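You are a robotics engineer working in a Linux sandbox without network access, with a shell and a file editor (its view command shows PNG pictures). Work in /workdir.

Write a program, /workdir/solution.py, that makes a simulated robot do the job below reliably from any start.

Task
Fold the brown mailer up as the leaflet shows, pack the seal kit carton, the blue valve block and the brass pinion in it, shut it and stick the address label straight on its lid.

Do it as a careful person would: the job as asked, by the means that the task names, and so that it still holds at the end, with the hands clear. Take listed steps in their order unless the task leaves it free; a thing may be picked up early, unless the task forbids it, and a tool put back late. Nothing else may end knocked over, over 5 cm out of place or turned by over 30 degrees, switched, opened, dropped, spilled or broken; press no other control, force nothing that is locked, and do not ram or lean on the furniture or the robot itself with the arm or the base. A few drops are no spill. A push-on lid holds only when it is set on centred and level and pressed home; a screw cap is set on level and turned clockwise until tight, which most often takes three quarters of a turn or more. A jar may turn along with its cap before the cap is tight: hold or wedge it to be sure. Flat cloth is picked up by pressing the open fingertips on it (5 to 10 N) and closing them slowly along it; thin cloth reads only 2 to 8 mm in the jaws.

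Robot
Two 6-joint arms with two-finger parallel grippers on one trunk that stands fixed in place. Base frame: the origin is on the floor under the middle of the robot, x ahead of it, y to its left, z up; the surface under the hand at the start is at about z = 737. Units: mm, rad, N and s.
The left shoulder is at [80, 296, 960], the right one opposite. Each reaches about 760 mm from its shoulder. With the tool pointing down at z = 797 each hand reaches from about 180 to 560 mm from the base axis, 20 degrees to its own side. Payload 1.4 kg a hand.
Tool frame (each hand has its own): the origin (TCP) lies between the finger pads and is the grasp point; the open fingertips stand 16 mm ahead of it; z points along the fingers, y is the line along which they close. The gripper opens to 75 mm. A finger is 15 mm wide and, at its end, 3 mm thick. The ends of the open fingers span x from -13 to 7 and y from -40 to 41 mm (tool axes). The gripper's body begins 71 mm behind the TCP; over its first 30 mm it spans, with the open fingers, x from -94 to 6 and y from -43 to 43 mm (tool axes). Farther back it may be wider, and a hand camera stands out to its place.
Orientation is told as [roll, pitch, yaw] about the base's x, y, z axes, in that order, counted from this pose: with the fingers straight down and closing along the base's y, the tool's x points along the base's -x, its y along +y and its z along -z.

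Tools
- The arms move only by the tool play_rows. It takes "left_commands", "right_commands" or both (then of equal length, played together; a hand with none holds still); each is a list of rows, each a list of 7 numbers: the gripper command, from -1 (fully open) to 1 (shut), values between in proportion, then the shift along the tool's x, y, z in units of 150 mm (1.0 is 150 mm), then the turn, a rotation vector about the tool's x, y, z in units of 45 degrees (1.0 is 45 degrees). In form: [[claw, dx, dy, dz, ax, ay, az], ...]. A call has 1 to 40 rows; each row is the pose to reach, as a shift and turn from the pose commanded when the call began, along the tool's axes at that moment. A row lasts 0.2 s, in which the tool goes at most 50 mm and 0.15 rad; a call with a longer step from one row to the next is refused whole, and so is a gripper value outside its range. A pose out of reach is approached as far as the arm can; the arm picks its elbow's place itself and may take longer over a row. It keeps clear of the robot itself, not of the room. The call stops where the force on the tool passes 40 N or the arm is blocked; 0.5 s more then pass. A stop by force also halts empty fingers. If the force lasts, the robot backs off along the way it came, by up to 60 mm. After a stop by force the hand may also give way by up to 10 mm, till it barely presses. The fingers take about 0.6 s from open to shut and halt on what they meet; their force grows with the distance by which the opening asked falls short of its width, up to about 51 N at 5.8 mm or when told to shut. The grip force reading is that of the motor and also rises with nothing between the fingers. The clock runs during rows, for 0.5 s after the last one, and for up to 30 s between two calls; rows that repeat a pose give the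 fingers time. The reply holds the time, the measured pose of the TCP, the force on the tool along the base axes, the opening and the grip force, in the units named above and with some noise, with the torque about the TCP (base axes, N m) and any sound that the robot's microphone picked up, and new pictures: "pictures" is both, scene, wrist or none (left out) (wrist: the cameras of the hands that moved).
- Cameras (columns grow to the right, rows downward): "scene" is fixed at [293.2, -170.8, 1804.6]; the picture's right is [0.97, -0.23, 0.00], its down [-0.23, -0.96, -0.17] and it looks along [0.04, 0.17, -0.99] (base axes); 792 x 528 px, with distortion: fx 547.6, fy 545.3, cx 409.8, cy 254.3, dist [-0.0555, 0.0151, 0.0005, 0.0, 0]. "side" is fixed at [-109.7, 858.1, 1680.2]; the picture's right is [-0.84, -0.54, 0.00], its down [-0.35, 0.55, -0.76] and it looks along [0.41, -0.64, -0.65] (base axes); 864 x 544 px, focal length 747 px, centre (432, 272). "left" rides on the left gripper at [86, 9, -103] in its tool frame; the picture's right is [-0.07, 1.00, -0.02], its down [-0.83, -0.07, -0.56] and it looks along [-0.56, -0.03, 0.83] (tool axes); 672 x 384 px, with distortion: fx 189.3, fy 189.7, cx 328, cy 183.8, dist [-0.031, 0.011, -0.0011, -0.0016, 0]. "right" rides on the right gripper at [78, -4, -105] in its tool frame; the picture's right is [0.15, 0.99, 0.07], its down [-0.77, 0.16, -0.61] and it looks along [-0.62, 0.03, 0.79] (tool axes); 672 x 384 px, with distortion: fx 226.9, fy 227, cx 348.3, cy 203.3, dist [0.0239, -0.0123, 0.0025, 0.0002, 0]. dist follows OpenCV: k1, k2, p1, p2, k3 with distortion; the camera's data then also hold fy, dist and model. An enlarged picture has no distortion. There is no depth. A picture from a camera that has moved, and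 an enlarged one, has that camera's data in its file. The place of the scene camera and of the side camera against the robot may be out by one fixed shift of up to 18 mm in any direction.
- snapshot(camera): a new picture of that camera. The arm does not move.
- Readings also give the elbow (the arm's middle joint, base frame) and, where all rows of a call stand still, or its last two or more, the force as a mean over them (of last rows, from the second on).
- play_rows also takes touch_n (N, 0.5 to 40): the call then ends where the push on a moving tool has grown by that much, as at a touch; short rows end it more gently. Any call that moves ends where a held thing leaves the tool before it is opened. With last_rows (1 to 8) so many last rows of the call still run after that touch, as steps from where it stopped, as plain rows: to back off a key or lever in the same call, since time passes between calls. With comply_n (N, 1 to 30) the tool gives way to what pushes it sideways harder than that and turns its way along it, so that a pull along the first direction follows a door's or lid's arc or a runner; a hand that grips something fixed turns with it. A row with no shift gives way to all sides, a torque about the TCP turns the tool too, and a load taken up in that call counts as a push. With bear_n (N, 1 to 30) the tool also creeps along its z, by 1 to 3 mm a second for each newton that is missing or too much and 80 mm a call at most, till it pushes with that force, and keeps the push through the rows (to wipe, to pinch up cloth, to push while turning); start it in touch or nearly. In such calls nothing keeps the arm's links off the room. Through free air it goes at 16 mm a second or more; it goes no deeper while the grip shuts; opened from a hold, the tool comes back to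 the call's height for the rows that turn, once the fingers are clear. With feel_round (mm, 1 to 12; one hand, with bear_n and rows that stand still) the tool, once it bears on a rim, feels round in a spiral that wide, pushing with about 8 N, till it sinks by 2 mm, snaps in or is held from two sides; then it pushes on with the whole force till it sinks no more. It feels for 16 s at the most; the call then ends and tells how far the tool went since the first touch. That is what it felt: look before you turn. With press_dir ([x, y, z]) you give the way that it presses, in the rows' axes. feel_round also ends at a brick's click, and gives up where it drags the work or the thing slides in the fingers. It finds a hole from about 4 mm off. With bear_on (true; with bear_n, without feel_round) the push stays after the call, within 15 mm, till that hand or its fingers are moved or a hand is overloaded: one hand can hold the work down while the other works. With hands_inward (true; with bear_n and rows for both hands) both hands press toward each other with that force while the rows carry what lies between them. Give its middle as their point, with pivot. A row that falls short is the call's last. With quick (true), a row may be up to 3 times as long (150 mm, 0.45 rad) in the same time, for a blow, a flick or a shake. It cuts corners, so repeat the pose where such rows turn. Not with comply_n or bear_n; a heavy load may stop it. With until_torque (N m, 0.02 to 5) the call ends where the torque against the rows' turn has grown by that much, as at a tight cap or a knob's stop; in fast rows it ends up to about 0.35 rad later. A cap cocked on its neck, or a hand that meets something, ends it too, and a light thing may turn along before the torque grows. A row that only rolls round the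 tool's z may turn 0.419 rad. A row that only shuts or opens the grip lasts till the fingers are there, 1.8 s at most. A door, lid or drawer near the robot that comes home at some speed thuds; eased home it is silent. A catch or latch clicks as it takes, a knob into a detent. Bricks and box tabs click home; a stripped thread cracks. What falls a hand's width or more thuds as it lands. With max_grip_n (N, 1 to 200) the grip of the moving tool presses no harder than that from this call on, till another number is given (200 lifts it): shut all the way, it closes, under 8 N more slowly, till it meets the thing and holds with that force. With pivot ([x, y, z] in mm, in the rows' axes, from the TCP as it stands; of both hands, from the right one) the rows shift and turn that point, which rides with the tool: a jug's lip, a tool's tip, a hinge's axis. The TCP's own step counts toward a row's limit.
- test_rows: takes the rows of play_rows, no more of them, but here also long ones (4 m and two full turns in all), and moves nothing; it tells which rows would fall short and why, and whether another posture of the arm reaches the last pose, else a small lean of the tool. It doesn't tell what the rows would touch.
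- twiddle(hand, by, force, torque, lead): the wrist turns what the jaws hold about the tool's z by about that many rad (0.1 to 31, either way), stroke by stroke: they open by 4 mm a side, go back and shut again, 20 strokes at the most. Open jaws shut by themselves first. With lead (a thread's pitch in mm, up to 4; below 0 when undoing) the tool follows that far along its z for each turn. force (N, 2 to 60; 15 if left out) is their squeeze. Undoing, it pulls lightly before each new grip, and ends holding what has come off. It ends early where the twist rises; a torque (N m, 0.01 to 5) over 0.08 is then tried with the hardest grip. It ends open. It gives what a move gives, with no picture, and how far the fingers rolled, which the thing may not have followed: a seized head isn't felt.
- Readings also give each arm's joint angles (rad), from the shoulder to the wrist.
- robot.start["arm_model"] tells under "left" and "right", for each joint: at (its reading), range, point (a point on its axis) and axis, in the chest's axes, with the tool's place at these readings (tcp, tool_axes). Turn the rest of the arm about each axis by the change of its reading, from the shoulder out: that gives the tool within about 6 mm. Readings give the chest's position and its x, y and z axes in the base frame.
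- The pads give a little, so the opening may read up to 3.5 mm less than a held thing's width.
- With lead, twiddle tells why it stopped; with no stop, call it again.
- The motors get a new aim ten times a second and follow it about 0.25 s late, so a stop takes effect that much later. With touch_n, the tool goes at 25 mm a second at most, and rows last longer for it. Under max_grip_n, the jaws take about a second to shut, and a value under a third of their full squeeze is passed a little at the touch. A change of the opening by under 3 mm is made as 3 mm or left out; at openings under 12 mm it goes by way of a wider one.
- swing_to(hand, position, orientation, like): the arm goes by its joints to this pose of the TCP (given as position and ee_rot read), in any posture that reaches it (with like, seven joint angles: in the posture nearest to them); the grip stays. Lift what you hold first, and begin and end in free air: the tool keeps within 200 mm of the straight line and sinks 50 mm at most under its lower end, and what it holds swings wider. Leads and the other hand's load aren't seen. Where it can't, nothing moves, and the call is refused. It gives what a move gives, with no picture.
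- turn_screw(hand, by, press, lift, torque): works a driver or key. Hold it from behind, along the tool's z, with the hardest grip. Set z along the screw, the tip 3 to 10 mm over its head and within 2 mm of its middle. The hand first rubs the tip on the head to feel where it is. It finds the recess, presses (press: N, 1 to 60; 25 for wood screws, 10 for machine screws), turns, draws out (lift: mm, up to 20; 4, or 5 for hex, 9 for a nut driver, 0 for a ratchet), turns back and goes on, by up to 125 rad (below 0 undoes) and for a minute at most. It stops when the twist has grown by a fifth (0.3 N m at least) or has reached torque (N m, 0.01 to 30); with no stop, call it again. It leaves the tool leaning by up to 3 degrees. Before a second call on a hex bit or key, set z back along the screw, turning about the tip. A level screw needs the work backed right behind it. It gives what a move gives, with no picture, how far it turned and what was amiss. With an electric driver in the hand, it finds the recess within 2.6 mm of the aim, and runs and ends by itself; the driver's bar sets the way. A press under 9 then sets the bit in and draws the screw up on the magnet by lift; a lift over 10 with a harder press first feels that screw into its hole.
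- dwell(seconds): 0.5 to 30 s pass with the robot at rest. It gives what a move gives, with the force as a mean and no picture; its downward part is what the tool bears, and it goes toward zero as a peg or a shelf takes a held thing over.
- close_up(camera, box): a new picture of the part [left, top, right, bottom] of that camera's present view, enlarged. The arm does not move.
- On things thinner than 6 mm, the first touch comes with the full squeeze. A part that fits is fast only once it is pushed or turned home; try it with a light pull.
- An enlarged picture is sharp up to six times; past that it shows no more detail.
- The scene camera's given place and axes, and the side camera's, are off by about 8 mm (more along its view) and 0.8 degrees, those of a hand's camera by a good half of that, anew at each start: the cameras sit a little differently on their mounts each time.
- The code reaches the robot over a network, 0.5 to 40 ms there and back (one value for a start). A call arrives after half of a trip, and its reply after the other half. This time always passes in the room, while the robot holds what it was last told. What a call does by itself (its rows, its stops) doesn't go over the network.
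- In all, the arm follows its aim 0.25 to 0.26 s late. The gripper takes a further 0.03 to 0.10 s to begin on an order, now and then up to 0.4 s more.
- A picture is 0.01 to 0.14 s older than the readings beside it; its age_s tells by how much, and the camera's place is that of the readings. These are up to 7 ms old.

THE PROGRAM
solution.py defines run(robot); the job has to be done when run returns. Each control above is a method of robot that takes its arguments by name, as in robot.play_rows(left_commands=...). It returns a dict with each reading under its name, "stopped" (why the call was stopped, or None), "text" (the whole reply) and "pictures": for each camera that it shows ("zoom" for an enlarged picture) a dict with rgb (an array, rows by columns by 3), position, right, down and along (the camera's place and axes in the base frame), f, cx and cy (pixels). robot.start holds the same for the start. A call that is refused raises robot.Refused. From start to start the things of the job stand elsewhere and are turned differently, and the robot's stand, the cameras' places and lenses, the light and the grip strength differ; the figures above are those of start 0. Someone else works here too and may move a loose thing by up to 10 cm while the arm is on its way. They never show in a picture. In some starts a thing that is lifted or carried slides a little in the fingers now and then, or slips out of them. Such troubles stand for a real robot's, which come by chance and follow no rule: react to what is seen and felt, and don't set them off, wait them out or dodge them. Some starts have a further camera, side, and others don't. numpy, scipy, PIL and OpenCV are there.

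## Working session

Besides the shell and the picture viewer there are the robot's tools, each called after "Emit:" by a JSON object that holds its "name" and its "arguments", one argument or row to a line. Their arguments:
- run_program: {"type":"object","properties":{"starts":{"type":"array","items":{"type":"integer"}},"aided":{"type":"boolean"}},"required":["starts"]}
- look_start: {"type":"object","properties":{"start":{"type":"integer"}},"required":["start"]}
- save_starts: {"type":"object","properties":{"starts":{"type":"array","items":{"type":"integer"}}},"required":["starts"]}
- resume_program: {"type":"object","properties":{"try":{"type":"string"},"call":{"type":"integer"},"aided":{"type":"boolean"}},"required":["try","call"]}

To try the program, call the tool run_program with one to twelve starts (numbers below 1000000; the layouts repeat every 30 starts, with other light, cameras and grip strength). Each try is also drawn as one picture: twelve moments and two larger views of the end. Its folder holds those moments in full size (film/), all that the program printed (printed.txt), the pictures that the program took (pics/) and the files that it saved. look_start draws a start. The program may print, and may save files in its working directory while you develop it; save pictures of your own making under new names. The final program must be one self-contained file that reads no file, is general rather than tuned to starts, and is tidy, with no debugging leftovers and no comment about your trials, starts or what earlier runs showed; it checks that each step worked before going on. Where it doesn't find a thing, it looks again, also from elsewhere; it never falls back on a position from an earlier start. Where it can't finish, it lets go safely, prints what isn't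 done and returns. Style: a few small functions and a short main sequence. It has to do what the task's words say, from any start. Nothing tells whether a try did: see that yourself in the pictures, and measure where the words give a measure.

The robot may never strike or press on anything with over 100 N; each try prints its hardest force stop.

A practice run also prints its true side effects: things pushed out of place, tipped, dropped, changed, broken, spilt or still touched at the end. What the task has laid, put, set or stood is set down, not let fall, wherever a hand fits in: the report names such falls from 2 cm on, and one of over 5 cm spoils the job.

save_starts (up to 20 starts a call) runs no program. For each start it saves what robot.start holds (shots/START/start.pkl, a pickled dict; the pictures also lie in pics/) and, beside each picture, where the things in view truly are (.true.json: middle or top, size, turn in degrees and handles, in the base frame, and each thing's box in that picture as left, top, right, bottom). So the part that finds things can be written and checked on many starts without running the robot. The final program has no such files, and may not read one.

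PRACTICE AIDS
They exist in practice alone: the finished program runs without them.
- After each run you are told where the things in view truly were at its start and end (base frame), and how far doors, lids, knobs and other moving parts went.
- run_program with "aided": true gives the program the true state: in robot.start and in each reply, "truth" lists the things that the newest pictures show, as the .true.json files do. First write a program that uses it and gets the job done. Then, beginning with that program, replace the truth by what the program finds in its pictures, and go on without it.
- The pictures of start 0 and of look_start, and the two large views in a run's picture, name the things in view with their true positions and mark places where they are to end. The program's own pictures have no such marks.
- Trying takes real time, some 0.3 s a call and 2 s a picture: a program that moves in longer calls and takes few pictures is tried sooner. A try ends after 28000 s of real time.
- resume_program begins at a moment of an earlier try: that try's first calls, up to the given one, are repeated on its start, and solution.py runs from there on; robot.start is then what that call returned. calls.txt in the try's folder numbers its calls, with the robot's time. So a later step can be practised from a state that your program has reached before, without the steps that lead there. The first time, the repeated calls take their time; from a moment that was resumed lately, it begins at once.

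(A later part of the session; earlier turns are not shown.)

```bash
cd /workdir && cat src/find.py src/fold.py
```

```text
# ---------------------------------------------------------------- finding the things

LOOKS = [((0, 60, 120), -Z, Y - X), ((40, 190, 50), (0, -0.1, -1), -X), ((0, 120, 60), (0, -1.2, -1), -X),
         ((60, 60, 50), (0.6, -0.3, -1), -X), ((20, 40, 50), (0.6, -0.4, -1), Y), ((-90, 70, 50), -Z, Y),
         ((-60, 200, 100), -Z, Y - X)]


def seek(bench, name):
    """Looks for a thing all over the table, if need be with the hands' cameras too. Returns its place and heading."""
    bench.park()
    wanted = PATTERNS.get(name) or bench.box.pattern(), vec(450, 50, bench.box.pose[2]), 640, 1360
    found = [spot(bench.overview(), *wanted)]
    for hand, x, y in (bench.left, 390, 340), (bench.left, 280, 520), (bench.right, 390, -380):
        if found[-1][0] < 0.42:
            bench.swing(hand, vec(x, y, 950), DOWN)
            found.append(spot(bench.view(hand), *wanted))
            bench.park(hand)
    score, place, heading = max(found, key=lambda f: f[0])
    spotted(bench, name, score, place, heading, len(found))  #DEV
    bench.expect(score > 0.32, f"the {name} is not to be seen")
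    return place, heading


def calibrate(bench, around):
    """Learns where the hands and the cameras truly are, from pictures of the flat blank taken around a given pose."""
    views = {hand: [] for hand in bench.hands}
    for hand in bench.hands:
        bench.go(hand, to(gap=75))
        for p, pointing, camera_side in LOOKS:
            pose = around.placed(hand.sign, p, attitude(pointing, camera_side))[:2]
            if room(bench.blocks, hand.sign, *pose, 75) > 5:
                bench.swing(hand, *pose)
                views[hand].append(bench.view(hand))
        bench.park(hand)
    everything = sum(views.values(), [bench.overview(bench.box(90, 0, 0), 330)])
    keep(bench, *everything)  #DEV
    if not bench.scene_error.any():
        seen = np.median([spot(view, bench.box.pattern(), bench.box(0, 0, 0), 320, 320)[1] for view in everything[1::3]], axis=0)
        bench.scene_error[:3], bench.box.pose[:3] = seen - bench.box.pose[:3], seen
    unknowns = [(bench.box.pose, (30, 30, 10, 5)), (bench.scene_error, SCENE_SPREAD)] + [(hand.error, ARM_SPREAD) for hand in views]
    count = align(everything, bench.box, unknowns, 40, [match_fingertips(v) for v in views.values()])
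    calibrated(bench, count, len(everything))  #DEV


def map_table(bench):
    """The bare top is what has the table's smoothly changing colour and hangs together with the mailer's place."""
    view, grid = bench.overview(), TABLE + bench.box.pose[2] * Z
    rgb, colour, (x, y, _) = sample(view.rgb, view.pixels(grid)), table_colour(view, grid), np.moveaxis(grid / 500, -1, 0)
    terms = np.dstack([x ** 0, x, y, x * x, x * y, y * y])
    for limit in 0.5, 0.4, 0.35:
        top = contrast(rgb, colour)[..., 3] < limit
        colour = (terms @ np.linalg.lstsq(terms[top], rgb[top], rcond=None)[0]).clip(0)
    card = covered(bench.box.faces(), bench.box(1e4 * Z), grid.reshape(-1, 3)).reshape(top.shape)
    parts = [np.linalg.norm(grid - place, axis=-1) < 55 for place, _ in bench.parts.values()]
    top = ndimage.median_filter(top, 5) | ndimage.binary_dilation(card, iterations=2) | np.any(parts, axis=0)
    cores = ndimage.label(ndimage.distance_transform_edt(top) > 10)[0]
    top = ndimage.distance_transform_edt(cores != np.median(cores[card & (cores > 0)])) <= 10
    top |= card | ndimage.binary_closing(top, iterations=4)
    bench.free_top = 5 * (ndimage.distance_transform_edt(top) - ndimage.distance_transform_edt(~top))
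    save(np.nan_to_num(np.where((abs(bench.free_top) < 6)[..., None], (255, 0, 0), rgb))[::-1, ::-1].astype(np.uint8))  #DEV


def find_label(bench):
    place, heading = seek(bench, "label")
    bench.label = label = Label(*place + 75 * Z, heading)
    align([bench.overview(label.pose[:3], 160)], label, [(label.pose, (8, 8, 0, 5))], 14)
    spotted(bench, 'label', 1, label.pose[:3], label.pose[3], 0)  #DEV
    bench.blocks = [CHEST, (label.pose[:3] + 23 * toward(X, Y, label.pose[3]) - 75 * Z, label.pose[3], (71, 60, 75))]


def survey(bench):
    place, heading = seek(bench, "mailer")
    bench.box = Mailer(*place, heading)
    calibrate(bench, Mailer(380, 0, 820, 0))
    find_label(bench)
    bench.parts = {name: seek(bench, name) for name in PARTS}
    map_table(bench)


# ---------------------------------------------------------------- making room

class Need:
    """The space that a step takes, in the mailer's axes, and the place chosen for it."""

    def __init__(self, rehearsal, action):
        box, rehearsal.poses = rehearsal.box, {}
        edges = silhouette(box.faces(), box(1e4 * Z), 0)[0] @ np.vstack([corners for corners, _ in box.faces()])
        self.outline = box.local(edges[::4]) * LEVEL
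        action(rehearsal)
        self.poses, self.place = list(rehearsal.poses.values()), None

    def room(self, bench, places):
        origin, R = places[:, :3], np.array([spin(heading * Z) for heading in places[:, 3]])
        rim, overhang = origin[:, None] + self.outline @ R.swapaxes(1, 2), 0.3 * (67 - self.outline[:, 0]).clip(0)
        spare = np.minimum((bench.inland(rim) + overhang).min(1), outside(rim, *bench.blocks[1]))
        hands = [room(bench.blocks, sign, origin + R @ p, R @ axes, gap) for sign, p, axes, gap in self.poses]
        return np.min([spare / 2, *hands], axis=0)


def make_plan(bench):
    """Chooses where the mailer is to lie for each step, so that the hands have room and it is seldom moved."""
    rehearsal, z = Rehearsal(bench), bench.box.pose[2]
    bench.plan = {name: Need(rehearsal, action) for name, (_, _, action) in STEPS.items()}
    places = np.array([(x, y, z, h) for x in range(290, 431, 10) for y in range(-60, 221, 20) for h in range(-40, 31, 5)])
    liking = -np.linalg.norm((places - (380, 0, z, 0)) / (30, 30, 1, 6), axis=1)
    needs = list(bench.plan.values())
    rooms = np.array([need.room(bench, places) for need in needs])
    while needs:
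        serves = np.logical_and.accumulate(rooms >= np.minimum(rooms.max(1, keepdims=True) - 2, 7))
        count = serves.any(1).sum()
        best = np.where(serves[count - 1], rooms[:count].min(0).clip(None, 15) + liking, -np.inf).argmax()
        for need in needs[:count]:
            need.place = places[best]
        log('plan', count, places[best], rooms[:count, best])  #DEV
        needs, rooms = needs[count:], rooms[count:]


def make_room(bench, name):
    """Slides the mailer to the place chosen for a step, unless it lies well enough."""
    need, slide = bench.plan[name], STEPS[name][0]
    for slack in 35, 15, 20, 30, 40:
        here, there = need.room(bench, np.array([bench.box.pose, need.place]))
        way = (need.place - bench.box.pose) * (1, 1, 0, 1)
        if here > min(there - 2.5, 5) and np.linalg.norm(way * (1, 1, 0, 3)) < slack:
            break
        slide(bench, Mailer(*bench.box.pose + way / max(abs(way[3]) / 50, 1)))
        bench.locate()


def drag(bench, goal, grip=vec(10, 140, 3), force=8):
    """Presses a fingertip of each hand on the mailer and slides it along."""
    box, strokes, heading = bench.box, {}, (bench.box.pose[3] + goal.pose[3]) / 2
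    for hand in bench.hands:
        p = spin(-heading * (abs(heading) > 30) * Z) @ (grip * (1, hand.sign, 1))
        out = unit((box(p) - shoulder(hand.sign)) * LEVEL)
        choices = [attitude(k * out - Z - 0.2 * hand.sign * Y, side) for side in (-X, hand.sign * np.cross(Z, out)) for k in (0, 0.3, 0.6)]
        R = bench.easiest(hand, [box(p), box(p + 110 * Z), goal(p)], choices, 0)[1]
        bench.swing(hand, box(p + 110 * Z), R)
        strokes[hand] = [to(box(p + 20 * Z), gap=0), to(box(p - 3 * Z), speed=60), to(force=-force * Z)]
    bench.move(strokes)
    count = int(np.linalg.norm((goal.pose - box.pose) * (1, 1, 0, 3)) / 10) + 3
    for hand in bench.hands:
        path = [Mailer(*pose)(box.local(hand.at)) for pose in np.linspace(box.pose, goal.pose, count)]
        strokes[hand] = [to(b, force=force * (0.3 * unit(b - a) - Z), speed=300) for a, b in zip(path, path[1:])]
    bench.move(strokes)
    state(bench, 'drag')  #DEV
    bench.move({hand: [to(hand.at), to(hand.at + 90 * Z), to(hand.at + (0, 90 * hand.sign, 130))] for hand in strokes})
    box.pose[:] = goal.pose
    bench.park()


# ---------------------------------------------------------------- folding

def finger(R, gap, side):
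    """From the middle between the fingertips to the one on this side."""
    return R[:, 1] * np.sign(R[:, 1] @ side) * gap / 2


def hold_down(bench, hand, x, y, R=attitude((0, -0.6, -1), Y), gap=60):
    p = vec(x, y, 3)
    if hand.push.any():
        bench.work(hand, to(bench.where(hand)), to(bench.where(hand) + 20 * Z))
    else:
        bench.reach(hand, p + 130 * Z, R)
    bench.work(hand, to(p + 20 * Z, R, gap), to(p - 2 * Z, speed=60), to(p, force=-18 * Z))
    state(bench, 'hold')  #DEV


def let_go(bench, hand, gap=None):
    p, back = bench.where(hand), -hand.R[:, 2] @ bench.box.R * (1, hand.sign, 1)
    bench.work(hand, to(p), to(gap=gap, wait=0.4), to(p + 50 * back + 50 * Z), to((-40, 230, 170)))


def lift_edge(bench, hand, crease, out, length, R, angle, push=7, gap=70):
    """Presses one finger's pad against the cut edge of a flap that lies flat and carries it up round its crease."""
    pivot = crease - finger(R, gap, out)
    beside = pivot + (length + 8) * out
    bench.reach(hand, beside + 110 * Z, R)
    for down in 3, 5, 2:
        bench.work(hand, to(beside + 45 * Z, R, gap), to(beside - 3 * Z, speed=60), to(force=-5 * Z))
        level = (bench.where(hand) - beside) * Z
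        bench.work(hand, to(pivot + length * out + level, force=-7 * out - down * Z, speed=30))
        state(bench, 'edge')  #DEV
        radius = np.clip((bench.where(hand) - pivot) @ out, length - 12, length)
        bench.work(hand, *(to(pivot + radius * toward(out, Z, a), force=-push * toward(out, Z, a - 20), speed=80)
                           for a in np.arange(angle, 5, -12)[::-1]))
        state(bench, 'lift')  #DEV
        if bench.meets(hand):
            return
    raise Failed("the edge of a flap slips off the finger")


def ear_grip(end, wall, ear, slant, along=44, out=38):
    """The pose for pinching an ear at the front (-1) or back (1) end, with its wall and itself folded that far."""
    up, inward = toward(end * X, Z, wall), toward(Z, -end * X, wall)
    way = toward(Y, inward, ear)
    return vec(66.5 * end, 105, 1.5) + along * up + out * way, attitude(-toward(way, up, slant), -end * up)


def raise_front(bench):
    hand = bench.left
    hold_down(bench, bench.right, -25, 55)
    lift_edge(bench, hand, vec(-95, 105, 0), Y, 61.6, leaning(0, 6), 42)
    bench.work(hand, to(bench.where(hand)), to((-100, 165, 50)))
    state(bench, 'rel')  #DEV
    R = ear_grip(-1, 0, 38, 4)[1]
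    bench.work(hand, to((-110, 185, 38), R, 24), to((-110, 152, 15), speed=60), to(*ear_grip(-1, 0, 36, 4), speed=40), to(gap=0, wait=0.6))
    state(bench, 'pinch')  #DEV
    bench.pinches(hand, 0.8, 5, "the front ear")
    bench.work(hand, *(to(*ear_grip(-1, a, 43, 4)) for a in (10, 20, 30)), to(wait=1))
    state(bench, 'up')  #DEV
    bench.work(hand, to(*ear_grip(-1, 16, 38, 4)), to(gap=24, wait=0.4), to(*ear_grip(-1, 16, 38, 4, out=85)))
    R = attitude((0, -0.3, -1), -X)
    bench.work(hand, to((-110, 155, 60), R, 0), to((-112, 156, 3), speed=80), to(force=-4 * Z, wait=2))
    state(bench, 'flat')  #DEV
    bench.work(hand, to((-110, 156, 90)), to((-40, 230, 170)))
    let_go(bench, bench.right)
    bench.box.folded(14, "front")


def bend_front(bench):
    hand, crease, R = bench.left, vec(-66.5, 42, 0), attitude((0.1, -0.2, -1), Y)
    hold_down(bench, bench.right, 25, -5, attitude((0, -0.8, -1), -X), 0)
    lift_edge(bench, hand, crease, -X, 69, R, 60, gap=50)
    R, pivot = attitude((0.12, -0.6, -1), Y), crease - finger(R, 20, -X) + 8 * Y
    for a, f in (80, 4), (95, 6), (110, 6.5), (125, 6), (140, 5), (152, 4), (156, 9), (158, 14):
        bench.work(hand, to(pivot + 53 * toward(-X, Z, a) + 3 * Z, R, 20, force=f * toward(Z, X, a), speed=70))
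        state(bench, a)  #DEV
    bench.work(hand, to(wait=3))
    state(bench, 'over'); shot(bench, 'over')  #DEV
    bench.work(hand, *(to(pivot + 58 * toward(-X, Z, a)) for a in (130, 105, 80)), to(pivot + (-10, 0, 130)), to((-40, 230, 170)))
    let_go(bench, bench.right)
    bench.box.folded(81, "front")


def fold_front_ear(bench, side):
    """One finger swings the ear in and squeezes it toward the wall, which the other finger backs."""
    hand = getattr(bench, side)
    R, hinge, other = attitude((0.1, -0.45, -1), Y), (-66.5, 105, 1.5) + 45 * toward(-X, Z, 83), bench.other(hand)
    bench.reach(other, hinge + (0, -10, 80), R)
    bench.work(other, to(gap=40), to(hinge - 45 * Y, speed=80), to(gap=0, wait=0.6), to(force=-15 * Z))
    state(bench, 'hold')  #DEV
    bench.pinches(other, 0.8, 5, "the front wall")

    def straddle(angle, behind):
        inner = 38 * toward(Y, X, angle) - 3 * toward(X, -Y, angle)
        return to(hinge + (inner[0] - behind) / 2 * X + inner[1] * Y, R, max(inner[0] + behind, 0), speed=60)

    bench.reach(hand, hinge + (-14, 40, 80), R)
    bench.work(hand, to(gap=0), to(hinge + (-14, 40, 0)))
    for a, b in (20, 14), (50, 14), (75, 14), (95, 14), (120, 10), (145, 4), (160, 2):
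        bench.work(hand, straddle(a, b))
        state(bench, a)  #DEV
    bench.work(hand, to(wait=2), straddle(130, 8), straddle(100, 12), straddle(75, 12), to(hinge + (12, 15, 80)), to((-40, 230, 170)))
    let_go(bench, other, 30)
    bench.box.folded(85, side + " front ear")


def fold_back_ear(bench, side):
    hand, crease, R = getattr(bench, side), vec(90, 105, 0), leaning(4, 11)
    hold_down(bench, bench.other(hand), 30, 55)
    lift_edge(bench, hand, crease, Y, 61.6, leaning(1, 6), 60)
    for a in (85, 110, 130, 148, 160):
        bench.work(hand, to(crease - finger(R, 16, Y) + 46 * toward(Y, Z, a) + 3 * Z, R, gap=16, force=1.5 * toward(Z, -Y, a), speed=70))
        state(bench, a)  #DEV
    bench.work(hand, to(wait=2), *(to(crease - finger(R, 16, Y) + 48 * toward(Y, Z, a)) for a in (135, 110, 80)), to(crease + 130 * Z), to((-40, 230, 170)))
    let_go(bench, bench.other(hand))
    bench.box.folded(85, side + " back ear")


def raise_back(bench):
    """The hands swing the back wall up by its ears, one after the other; the right one keeps hold."""
    for hand, first, last, slant in (bench.left, 0, 36, -5), (bench.right, 36, 91, 45):
        p, R = ear_grip(1, first, 88, slant, 38, 38)
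        bench.reach(hand, p + 80 * Z, attitude((0.2, 0, -1), -X))
        bench.work(hand, to(p + 45 * Z, R, 36), to(p, speed=80), to(gap=0, wait=0.6), to(force=-6 * Z))
        state(bench, 'pinch')  #DEV
        bench.pinches(hand, 0.8, 5, "the back ear")
        if first:
            let_go(bench, bench.left, 30)
        bench.work(hand, *(to(*ear_grip(1, wall, 88, slant, 38, 38), force=-6 * Z) for wall in np.linspace(first, last, 5)))
        state(bench, last)  #DEV
    bench.box.folded(88, "back")


def leaning(ahead, inward):
    """Tool axes with the camera toward the robot and the fingers pointing down, ahead and inward by these degrees."""
    return spin(-inward * X) @ spin(-ahead * Y) @ DOWN


def tip_box(bench, hand, degrees):
    """The hand that holds one side rocks the box on that side's lower edge, which raises the other side."""
    edge, turn = bench.box(0, 110 * hand.sign, 0), spin(-hand.sign * degrees * bench.box.R[:, 0])
    bench.go(hand, to(edge + turn @ (hand.p - edge), turn @ hand.R, force=hand.push * Z))
    state(bench, 'tip')  #DEV


def roll_side(bench, hand):
    """The outer finger brings the flap up and over the ears; then it backs the wall while the inner one rolls it in."""
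    def astride(inner, outer):
        (y, z), (wide, rise) = np.add(inner, outer) / 2, np.subtract(outer, inner)
        return to((25, y, z), leaning(36, np.degrees(np.arctan2(-rise, wide))), np.hypot(wide, rise), -2.5 * Z, 60)

    foot, ridge, R = vec(0, 108.3, 0), vec(10, 104, 74), leaning(32, 17)
    tip_box(bench, bench.other(hand), 6)
    lift_edge(bench, hand, foot, Y, 150, leaning(3, 18), 32, 5, 50)
    tip_box(bench, bench.other(hand), -6)
    bench.work(hand, *(to(foot + r * toward(Y, Z, a) - finger(R, 50, Y), R) for r, a in ((138, 52), (132, 70), (128, 86))),
               *(to(ridge + 46 * toward(Y, Z, a) - finger(R, gap, Y), R, gap, 2.5 * toward(Z, -Y, a), 60)
                 for a, gap in ((110, 50), (135, 50), (160, 50), (175, 50), (175, 0))))
    state(bench, 'level')  #DEV
    tips = [((75, 103), (76, 103)), ((78, 105), (152, 96)), ((75, 102), (138, 62)), ((58, 94), (106, 62)),
            ((52, 74), (106, 58)), ((56, 52), (108, 48)), ((68, 36), (110, 36)), ((83, 22), (111, 22))]
    bench.work(hand, *(astride(*pair) for pair in tips))
    state(bench, 'in')  #DEV


def press_tabs(bench, hand):
    """Squeezes the rolled wall shut and leans the palm on its ridge till both tabs click."""
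    p = vec(28, 105, 20)
    bench.heard, hand.contact = "", vec(8, 0, -82)
    for force in 22, 28, 33, 33:
        bench.work(hand, to(p + 12 * Z, leaning(39, 0), 0, wait=0.6), max_grip_n=200)
        state(bench, 'sq')  #DEV
        bench.work(hand, to(gap=14), to(p, gap=0, wait=0.6), to(p, force=-force * Z, speed=30, wait=0.6), max_grip_n=5)
        state(bench, force)  #DEV
        if bench.heard.count("click") > 1:
            break
    bench.work(hand, to(p), max_grip_n=200)
    hand.contact = 0 * X


def hold_wall(bench):
    hand = bench.left
    bench.reach(hand, vec(0, 105, 130), leaning(39, 0))
    bench.work(hand, to(gap=40), to((28, 105, 22), speed=80), to(gap=0, wait=0.6))
    state(bench, 'wall')  #DEV
    bench.pinches(hand, 6, 13, "the left wall")


def finish_side(bench, hand):
    roll_side(bench, hand)
    press_tabs(bench, hand)
    for each in bench.other(hand), hand:
        let_go(bench, each, 30)
    bench.box.folded(90, *(f"{hand.side} {panel}" for panel in ("outer", "top", "inner", "front ear", "back ear")))
    bench.box.folded(88, "front")
    bench.box.folded(0.1, "lid")


def first_side(bench):
    raise_back(bench)
    finish_side(bench, bench.left)


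def second_side(bench):
    hold_wall(bench)
    bench.go(bench.left, to(force=-10 * Z))
    finish_side(bench, bench.right)


def shift(bench, goal):
    """Slides the tray to another place by its left wall."""
    hand = bench.left
    hold_wall(bench)
    p, R = bench.box.local(hand.at), bench.box.R.T @ hand.axes
    bench.box.pose[:] = goal.pose
    bench.go(hand, to(goal(p), goal.R @ R, speed=60))
    bench.settle(hand)
    let_go(bench, hand, 30)
```

```bash
cd /workdir && cat src/pack.py src/shut.py src/label.py src/main.py
```

```text
# ---------------------------------------------------------------- the parts

# Width between the jaws, grip force, and the y and heading of the part's place in the box.
PARTS = {"carton": (46, 8, -44, 0), "block": (32, 25, 49, 0), "pinion": (35, 25, 6, -80)}
LEAN = 30


def best_grip(bench, name, leans, blocks):
    place, heading = bench.parts[name]
    turns = range(0, 360, 20 if name == "pinion" else 180)
    grips = [spin((heading + turn) * Z) @ leaning(lean, 0) for lean in leans for turn in turns]
    return bench.easiest(bench.left, [place, place + 110 * Z], grips, 75, 30, blocks)


def upright(pose):
    """The blocks that the tray and its raised lid take."""
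    return [(pose[:3], pose[3], (70, 110, 76)), (Mailer(*pose)(106, 0, 0), pose[3], (40, 160, 275))]


def holds(bench, name):
    return abs(bench.left.width - PARTS[name][0]) < 9


def pick(bench, name, leans, blocks=()):
    """Looks at a part from close by and, if it still lies as it did, takes it. Tells whether the hand has it."""
    hand, (place, heading), (width, force, *_) = bench.left, bench.parts[name], PARTS[name]
    R = best_grip(bench, name, leans, blocks)[1]
    bench.swing(hand, place + 110 * Z, R)
    bench.go(hand, to(place + 70 * Z, gap=75))
    view = bench.view(hand)
    score, *seen = spot(view, PATTERNS[name], place, 40, 40)
    spotted(bench, name, score, *seen, -1); keep(bench, view)  #DEV
    bench.parts[name] = now, turn = seen if score > 0.3 else seek(bench, name)
    turn = (turn - heading + 90) % 180 - 90
    if score <= 0.3 or np.linalg.norm(now - place) > 15 or abs(turn) > 12:
        return False
    bench.go(hand, to(now + 30 * Z, spin(turn * Z) @ R, width + 24), to(now + 2 * Z, speed=60))
    bench.go(hand, to(gap=0, wait=1), max_grip_n=force)
    state(bench, 'grip')  #DEV
    if holds(bench, name):
        bench.go(hand, to(now + 30 * Z, speed=80))
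    if not holds(bench, name):
        release(bench)
    return hand.gap == 0


def release(bench):
    hand = bench.left
    state(bench, 'down')  #DEV
    bench.go(hand, to(gap=min(hand.width + 9, 75), wait=1), to(hand.p + 25 * Z, speed=60))
    bench.go(hand, to(hand.p + 85 * Z), max_grip_n=200)


def distance_to(points, places):
    return cKDTree(np.vstack(points)[:, :2]).query(places[..., :2])[0]


def footprint(outline, pose):
    return Mailer(*pose)(np.vstack([outline * k for k in (1, 0.75, 0.5, 0.25)]))


def clearance(bench, places):
    """How far places are from wherever the mailer will come; it may pass more closely than it may lie."""
    lying, passing, pose = [], [], bench.box.pose
    for need in bench.plan.values():
        *between, last = (footprint(need.outline, p) for p in np.linspace(pose, need.place, 7)[1:])
        lying, passing, pose = lying + [last], passing + between, need.place
    return np.minimum(distance_to(lying, places), distance_to(passing, places) + 30)


def draw_near(bench, name, blocks):
    """Presses a fingertip on a part that is beyond the hand's grasp, and draws it in."""
    hand, top = bench.left, bench.parts[name][0] + 16 * Z
    out, mailer = unit((top - shoulder(1)) * LEVEL), footprint(next(iter(bench.plan.values())).outline, bench.box.pose)
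    others = [mailer] + [place for other, (place, _) in bench.parts.items() if other != name]
    ways = {a: top - np.linspace(30, 140)[:, None] * (spin(a * Z) @ out) for a in range(-60, 61, 10)}
    end = ways[max(ways, key=lambda a: distance_to(others, ways[a]).clip(0, 60).mean() - abs(a) / 8)][-1]
    choices = [attitude(toward(-Z, out, lean), np.cross(Z, out)) for lean in range(20, 66, 5)]
    bench.swing(hand, top + 70 * Z - 60 * out, bench.easiest(hand, [top, top + 30 * Z], choices, 0, 8, blocks)[1])
    bench.go(hand, to(top + 25 * Z, gap=0), to(top - 2 * Z, speed=50), to(force=-3 * Z))
    state(bench, 'press'); shot(bench, 'far', bench.box.local(top), 150)  #DEV
    bench.go(hand, to(end - 2 * Z, force=-3 * Z, speed=60))
    state(bench, 'drawn')  #DEV
    bench.go(hand, to(hand.at), to(hand.at + 100 * Z))
    bench.parts[name] = seek(bench, name)


def set_aside(bench, name, blocks):
    """Moves a part to a free place within easy reach."""
    hand, leans = bench.left, (LEAN, 15, 0, 40, -12)
    if best_grip(bench, name, leans, blocks)[0] < 4:
        return draw_near(bench, name, blocks)
    if not pick(bench, name, leans, blocks):
        return
    places = TABLE[::2, ::2].reshape(-1, 3) + bench.box.pose[2] * Z
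    others = [place for other, (place, _) in bench.parts.items() if other != name] + [shoulder(1)]
    free = np.min([clearance(bench, places), bench.inland(places) + 15, distance_to(others, places) - 5], axis=0)
    place = places[(free.clip(None, 85) - np.linalg.norm((places - (420, 400, 0)) * LEVEL, axis=1) / 8).argmax()]
    heading = np.degrees(np.arctan2(*(place - shoulder(1))[1::-1]))
    R = spin((heading - np.degrees(np.arctan2(-hand.R[0, 1], hand.R[1, 1]))) * Z) @ hand.R
    log('aside', name, place, heading)  #DEV
    bench.go(hand, to(place + 30 * Z), to(R=R), to(place + Z, speed=60))
    release(bench)
    bench.parts[name] = place, 0 if name == "pinion" else heading


def clear_parts(bench):
    """Sees to it that the parts lie out of the mailer's way, and can be picked up once it stands."""
    for _ in range(12):
        amiss = [name for name, (place, _) in bench.parts.items() if clearance(bench, place) < 68
                 or best_grip(bench, name, [LEAN], upright(bench.plan["pack the " + name].place))[0] < 7]
        if not amiss:
            break
        set_aside(bench, min(amiss, key=lambda name: np.linalg.norm(bench.parts[name][0] - shoulder(1))), [])


def fetch(bench, name):
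    """Picks a part up and brings it over the box."""
    hand, (_, _, y, heading), blocks = bench.left, PARTS[name], upright(bench.box.pose)
    for _ in range(8):
        if best_grip(bench, name, [LEAN], blocks)[0] < 2:
            set_aside(bench, name, blocks)
        elif pick(bench, name, [LEAN], blocks):
            bench.work(hand, to((0, 280, 30)), to((0, 200, 30), spin(heading * Z) @ leaning(LEAN, 0)))
            if holds(bench, name):
                return
            release(bench)
            bench.parts[name] = seek(bench, name)
    raise Failed(f"the {name} could not be picked up")


def stow(bench, name):
    hand, (_, _, y, heading) = bench.left, PARTS[name]
    bench.work(hand, to((0, 180, 100), spin(heading * Z) @ leaning(LEAN, 0)), to((0, y, 100)), to((0, y, 35), speed=100))
    short = bench.settle(hand) @ bench.box.R * LEVEL
    bench.work(hand, to(short + (0, y, 3), speed=50))
    arrived = holds(bench, name)
    release(bench)
    isinstance(bench, Rehearsal) or keep(bench, bench.view(hand))  #DEV
    bench.work(hand, to((-20, 240, 150)))
    bench.expect(arrived, f"the {name} slipped out of the fingers")
    bench.parts.pop(name, None)


# ---------------------------------------------------------------- shutting

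HINGE = vec(67.5, 0, 74.5)
SIDEWAYS, AWAY = attitude((0, -1, -0.75), Z), attitude((0.3, -1, -0.75), Z - X)


def on_lid(angle, p, R=SIDEWAYS, gap=None, force=0 * X, speed=70, wait=0):
    """A waypoint that is given from the hinge of the upright lid, and tips with the lid by `angle`."""
    turn = spin(-angle * Y)
    return to(HINGE + turn @ p, turn @ R, gap, force, speed, wait)


def hold_tuck(bench, hand):
    p = vec(0, 65, 140)
    bench.reach(hand, *on_lid(0, p + (0, 90, 60), AWAY)[:2])
    bench.work(hand, to(gap=50), on_lid(0, p + (0, 30, 20), AWAY), on_lid(0, p, spin(-8 * Y) @ SIDEWAYS), on_lid(10, p, gap=0, wait=0.6),
               to(force=-10 * Z))
    state(bench, 'hold')  #DEV


def fold_wing(bench, hand):
    """Swings a wing right round onto the lid, and keeps the two pinched together."""
    def straddle(angle, radius, behind, force):
        ahead, y, _ = radius * toward(Y, X, angle) - 3 * toward(X, -Y, angle)
        return on_lid(10, vec((behind - ahead) / 2, 97 + y, 88), SIDEWAYS, max(ahead + behind, 0), force * toward(-X, -Y, angle))

    bench.reach(hand, *on_lid(10, vec(20, 220, 130), AWAY)[:2])
    bench.work(hand, to(gap=0), on_lid(10, vec(20, 147, 88)))
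    for step in (20, 48, 14, 2.5), (50, 48, 14, 3), (75, 48, 14, 3), (95, 46, 14, 3), (120, 44, 10, 2), (145, 42, 4, 1), (165, 38, 2, 0):
        bench.work(hand, straddle(*step))
        state(bench, step[0])  #DEV
    bench.work(hand, on_lid(10, vec(-2, 61, 88), gap=0, wait=0.6), to(force=-10 * Z))
    state(bench, 'pinch'); shot(bench, 'wing', (30, 0, 130))  #DEV
    leave_lid(bench, bench.other(hand))


def leave_lid(bench, hand):
    p = bench.where(hand)
    bench.work(hand, to(p), to(gap=18, wait=0.4), to(p + (0, 55, 10), speed=50), to((30, 230, 200), AWAY))
    state(bench, 'left')  #DEV


def tuck_in(bench):
    """The right hand bends the tuck flap round while the left one holds the lid; together they bring it in behind the front wall."""
    holder, hand = bench.left, bench.right

    def pushing(lid, tuck, force):
        along, normal = toward(Z, -X, lid + tuck), toward(-X, -Z, lid + tuck)
        R = attitude((np.interp(lid + tuck, (90, 170), (0.1, 0.6)), -0.6, -1), Y)
        return to(HINGE + 129 * toward(Z, -X, lid) + 52 * along - 3 * normal - 24 * Y, R, 0, force * normal, 70)

    def both(lid, tuck, force):
        push = pushing(lid, tuck, force)
        hold = on_lid(lid - 4, vec(-2, 61, 88), force=-push[3] * X - np.interp(lid, (20, 50), (8, 2)) * Z)
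        bench.move({hand: [bench.box.placed(hand.sign, *push)], holder: [bench.box.placed(holder.sign, *hold)]})
        state(bench, (lid, tuck))  #DEV

    p, R = pushing(24, -20, 0)[:2]
    bench.work(holder, on_lid(28, vec(-2, 61, 88), force=-6 * Z))
    bench.reach(hand, p + (0, 120, 20), R)
    bench.work(hand, pushing(24, -20, 0))
    for tuck, force in (0, 2), (12, 5), (25, 6), (40, 6), (55, 6), (70, 6), (85, 6), (100, 6), (112, 6):
        both(32, tuck, force)
    shot(bench, 'tuck', (0, 0, 140))  #DEV
    for lid in 44, 54, 60, 66:
        both(lid, 112, 5)
    shot(bench, 'in', (0, 0, 110))  #DEV
    both(66, 85, 0)


def press_shut(bench):
    """The right hand takes the lid over from the left one and presses it home."""
    def top(lid):
        return HINGE + 108 * toward(Z, -X, lid) + 2 * Z

    hand = bench.right
    bench.work(hand, to(top(62) + (-55, 0, 20)), to(top(62) + (-20, 0, 40), attitude((0.2, -0.5, -1), Y)), to(top(62) + 15 * Z), to(top(70), force=-5 * Z, speed=50))
    state(bench, 'top')  #DEV
    bench.go(bench.left, to(gap=12,wait=.4), to(R=spin(6 * bench.box.R[:, 1]) @ bench.left.R))
    for step in (-6, 61, 14), (-8, 80, 20), (-10, 100, 24), (-10, 140, 26):
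        bench.work(bench.left, on_lid(66, vec(*step[:2], 88), spin((10+step[1]/10)*Y) @ SIDEWAYS, gap=step[2], speed=40))
        state(bench, step)  #DEV
    bench.work(bench.left, to((30, 230, 200), AWAY))
    shot(bench, 'left', (0, 0, 80))  #DEV
    for lid, force in (70, 3), (78, 4), (86, 5), (90, 8), (90, 15), (90, 22):
        bench.work(hand, to(top(lid), force=-force * Z, speed=40))
        state(bench, (lid, force))  #DEV
    shot(bench, 'pressed', (0, 0, 80))  #DEV
    bench.work(hand, to(bench.where(hand)), to(bench.where(hand) + 20 * Z), to((0, 200, 170), wait=2))
    shot(bench, 'shut', (0, 0, 80))  #DEV


def shut_lid(bench):
    hold_tuck(bench, bench.left)
    for hand in bench.right, bench.left:
        fold_wing(bench, hand)
    tuck_in(bench)
    press_shut(bench)
    bench.box.folded(90, "front", "back", "lid", "tuck", "left wing", "right wing")


# ---------------------------------------------------------------- the label

def label_grip(bench):
    """The pitch of the hand that takes the label, and the side that its camera is on."""
    way = toward(X, Y, bench.label.pose[3])
    grips = [attitude(toward(way, -Z, pitch), side * np.cross(Z, way)) for pitch in range(45, 80, 5) for side in (1, -1)]
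    places = bench.label.pose[:3] + np.array([-60 * way, 80 * Z - 70 * way, 80 * Z])
    R = bench.easiest(bench.right, places, grips, 0, 6)[1]
    return np.degrees(np.arcsin(-R[2, 2])), np.sign(R[:, 0] @ np.cross(Z, way))


def peel_label(bench):
    """The near finger bends the overhanging end of the label up against the far one; then the hand peels it off."""
    find_label(bench)
    hand, way, (pitch, side) = bench.right, toward(X, Y, bench.label.pose[3]), label_grip(bench)
    bar, R = bench.label.pose[:3] - 14 * way, attitude(toward(way, -Z, pitch), side * np.cross(Z, way))
    gap = 20 / np.cos(np.radians(pitch))
    log(pitch, R[:, 0])  #DEV

    def lifting(angle, reach, gap):
        return to(bar + reach * toward(-way, Z, angle) + 14 * R[:, 2] + finger(R, gap, way), R, gap, speed=15)

    start = lifting(0, 48, gap)[0]
    bench.swing(hand, start + 80 * Z - 15 * way, R)
    bench.go(hand, to(gap=gap), to(start - 15 * way, speed=80), to(start, speed=20))
    short = bench.settle(hand)
    state(bench, 'start')  #DEV
    for step in (0, 32, gap), (18, 31, gap), (36, 31, gap), (40, 34, 0):
        p, *rest = lifting(*step)
        bench.go(hand, (p + short, *rest))
        state(bench, step)  #DEV
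    bench.go(hand, to(wait=0.6))
    p = hand.p
    for k in 0.3, 0.6, 1, 1.4:
        bench.go(hand, to(p + k * 80 * (way + toward(-way, Z, pitch)), speed=30))
        state(bench, k)  #DEV


def stick_label(bench):
    hand, presser, far = bench.right, bench.left, vec(51, 0, 75)
    R = attitude(toward(X, -Z, 30), Y * label_grip(bench)[1] * hand.sign)
    bench.reach(hand, far + (-60, 0, 90), R)
    bench.work(hand, to(far + 81 * toward(-X, Z, 47) + 8 * Z, speed=50))
    short = bench.settle(hand) @ bench.box.R * (1, hand.sign, 1)
    state(bench, 'over')  #DEV
    for a, r in (47, 81), (30, 81), (15, 80), (4, 79):
        bench.work(hand, to(far + short + r * toward(-X, Z, a), speed=30))
        state(bench, a)  #DEV
    R = attitude((0, -0.6, -1), Y)
    bench.reach(presser, vec(25, 60, 170), R)
    bench.work(presser, to((25, 0, 95), gap=0), to((25, 0, 75), force=-6 * Z, speed=40))
    state(bench, 'press')  #DEV
    bench.go(hand, to(hand.p + finger(hand.R, 16, Z), gap=16, wait=0.6))
    state(bench, 'open')  #DEV
    for _ in range(3):
        bench.go(hand, to(hand.p - 15 * bench.box.R[:, 0], speed=20))
        state(bench, 'out')  #DEV
    bench.go(hand, to(hand.p + 40 * Z))
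    bench.park(hand)
    rub_label(bench)


def rub_label(bench):
    presser = bench.left
    for x in 40, 24, 8, -8, -24, -40:
        bench.work(presser, to(bench.where(presser) + 6 * Z), to((x + 3, 0, 84)), to((x + 3, 0, 74), force=-6 * Z, speed=40, wait=0.2))
        state(bench, x)  #DEV
    bench.work(presser, to((0, 100, 170)))


# ---------------------------------------------------------------- the job

# For each step: how the mailer is slid to its place, what is fetched for it, and the step itself.
STEPS = {
    "raise the front wall": (drag, None, raise_front),
    "bend the front wall": (drag, None, bend_front),
    **{f"fold the {side} front ear": (drag, None, partial(fold_front_ear, side=side)) for side in ("left", "right")},
    **{f"fold the {side} back ear": (drag, None, partial(fold_back_ear, side=side)) for side in ("right", "left")},
    "roll the left wall": (drag, None, first_side),
    "roll the right wall": (shift, None, second_side),
    **{"pack the " + name: (shift, partial(fetch, name=name), partial(stow, name=name)) for name in PARTS},
    "shut the lid": (shift, None, shut_lid),
    "stick the label on": (partial(drag, grip=vec(0, 85, 75), force=8), peel_label, stick_label)}


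def set_up(bench):
    make_plan(bench)
    clear_parts(bench)


def lay_out(bench):
    bench.locate()
    make_room(bench, next(iter(STEPS)))
    calibrate(bench, bench.box)


def carry_out(bench, name):
    _, get, action = STEPS[name]
    make_room(bench, name)
    if get:
        get(bench)
    action(bench)
    bench.check_folds()
    del bench.plan[name]
```

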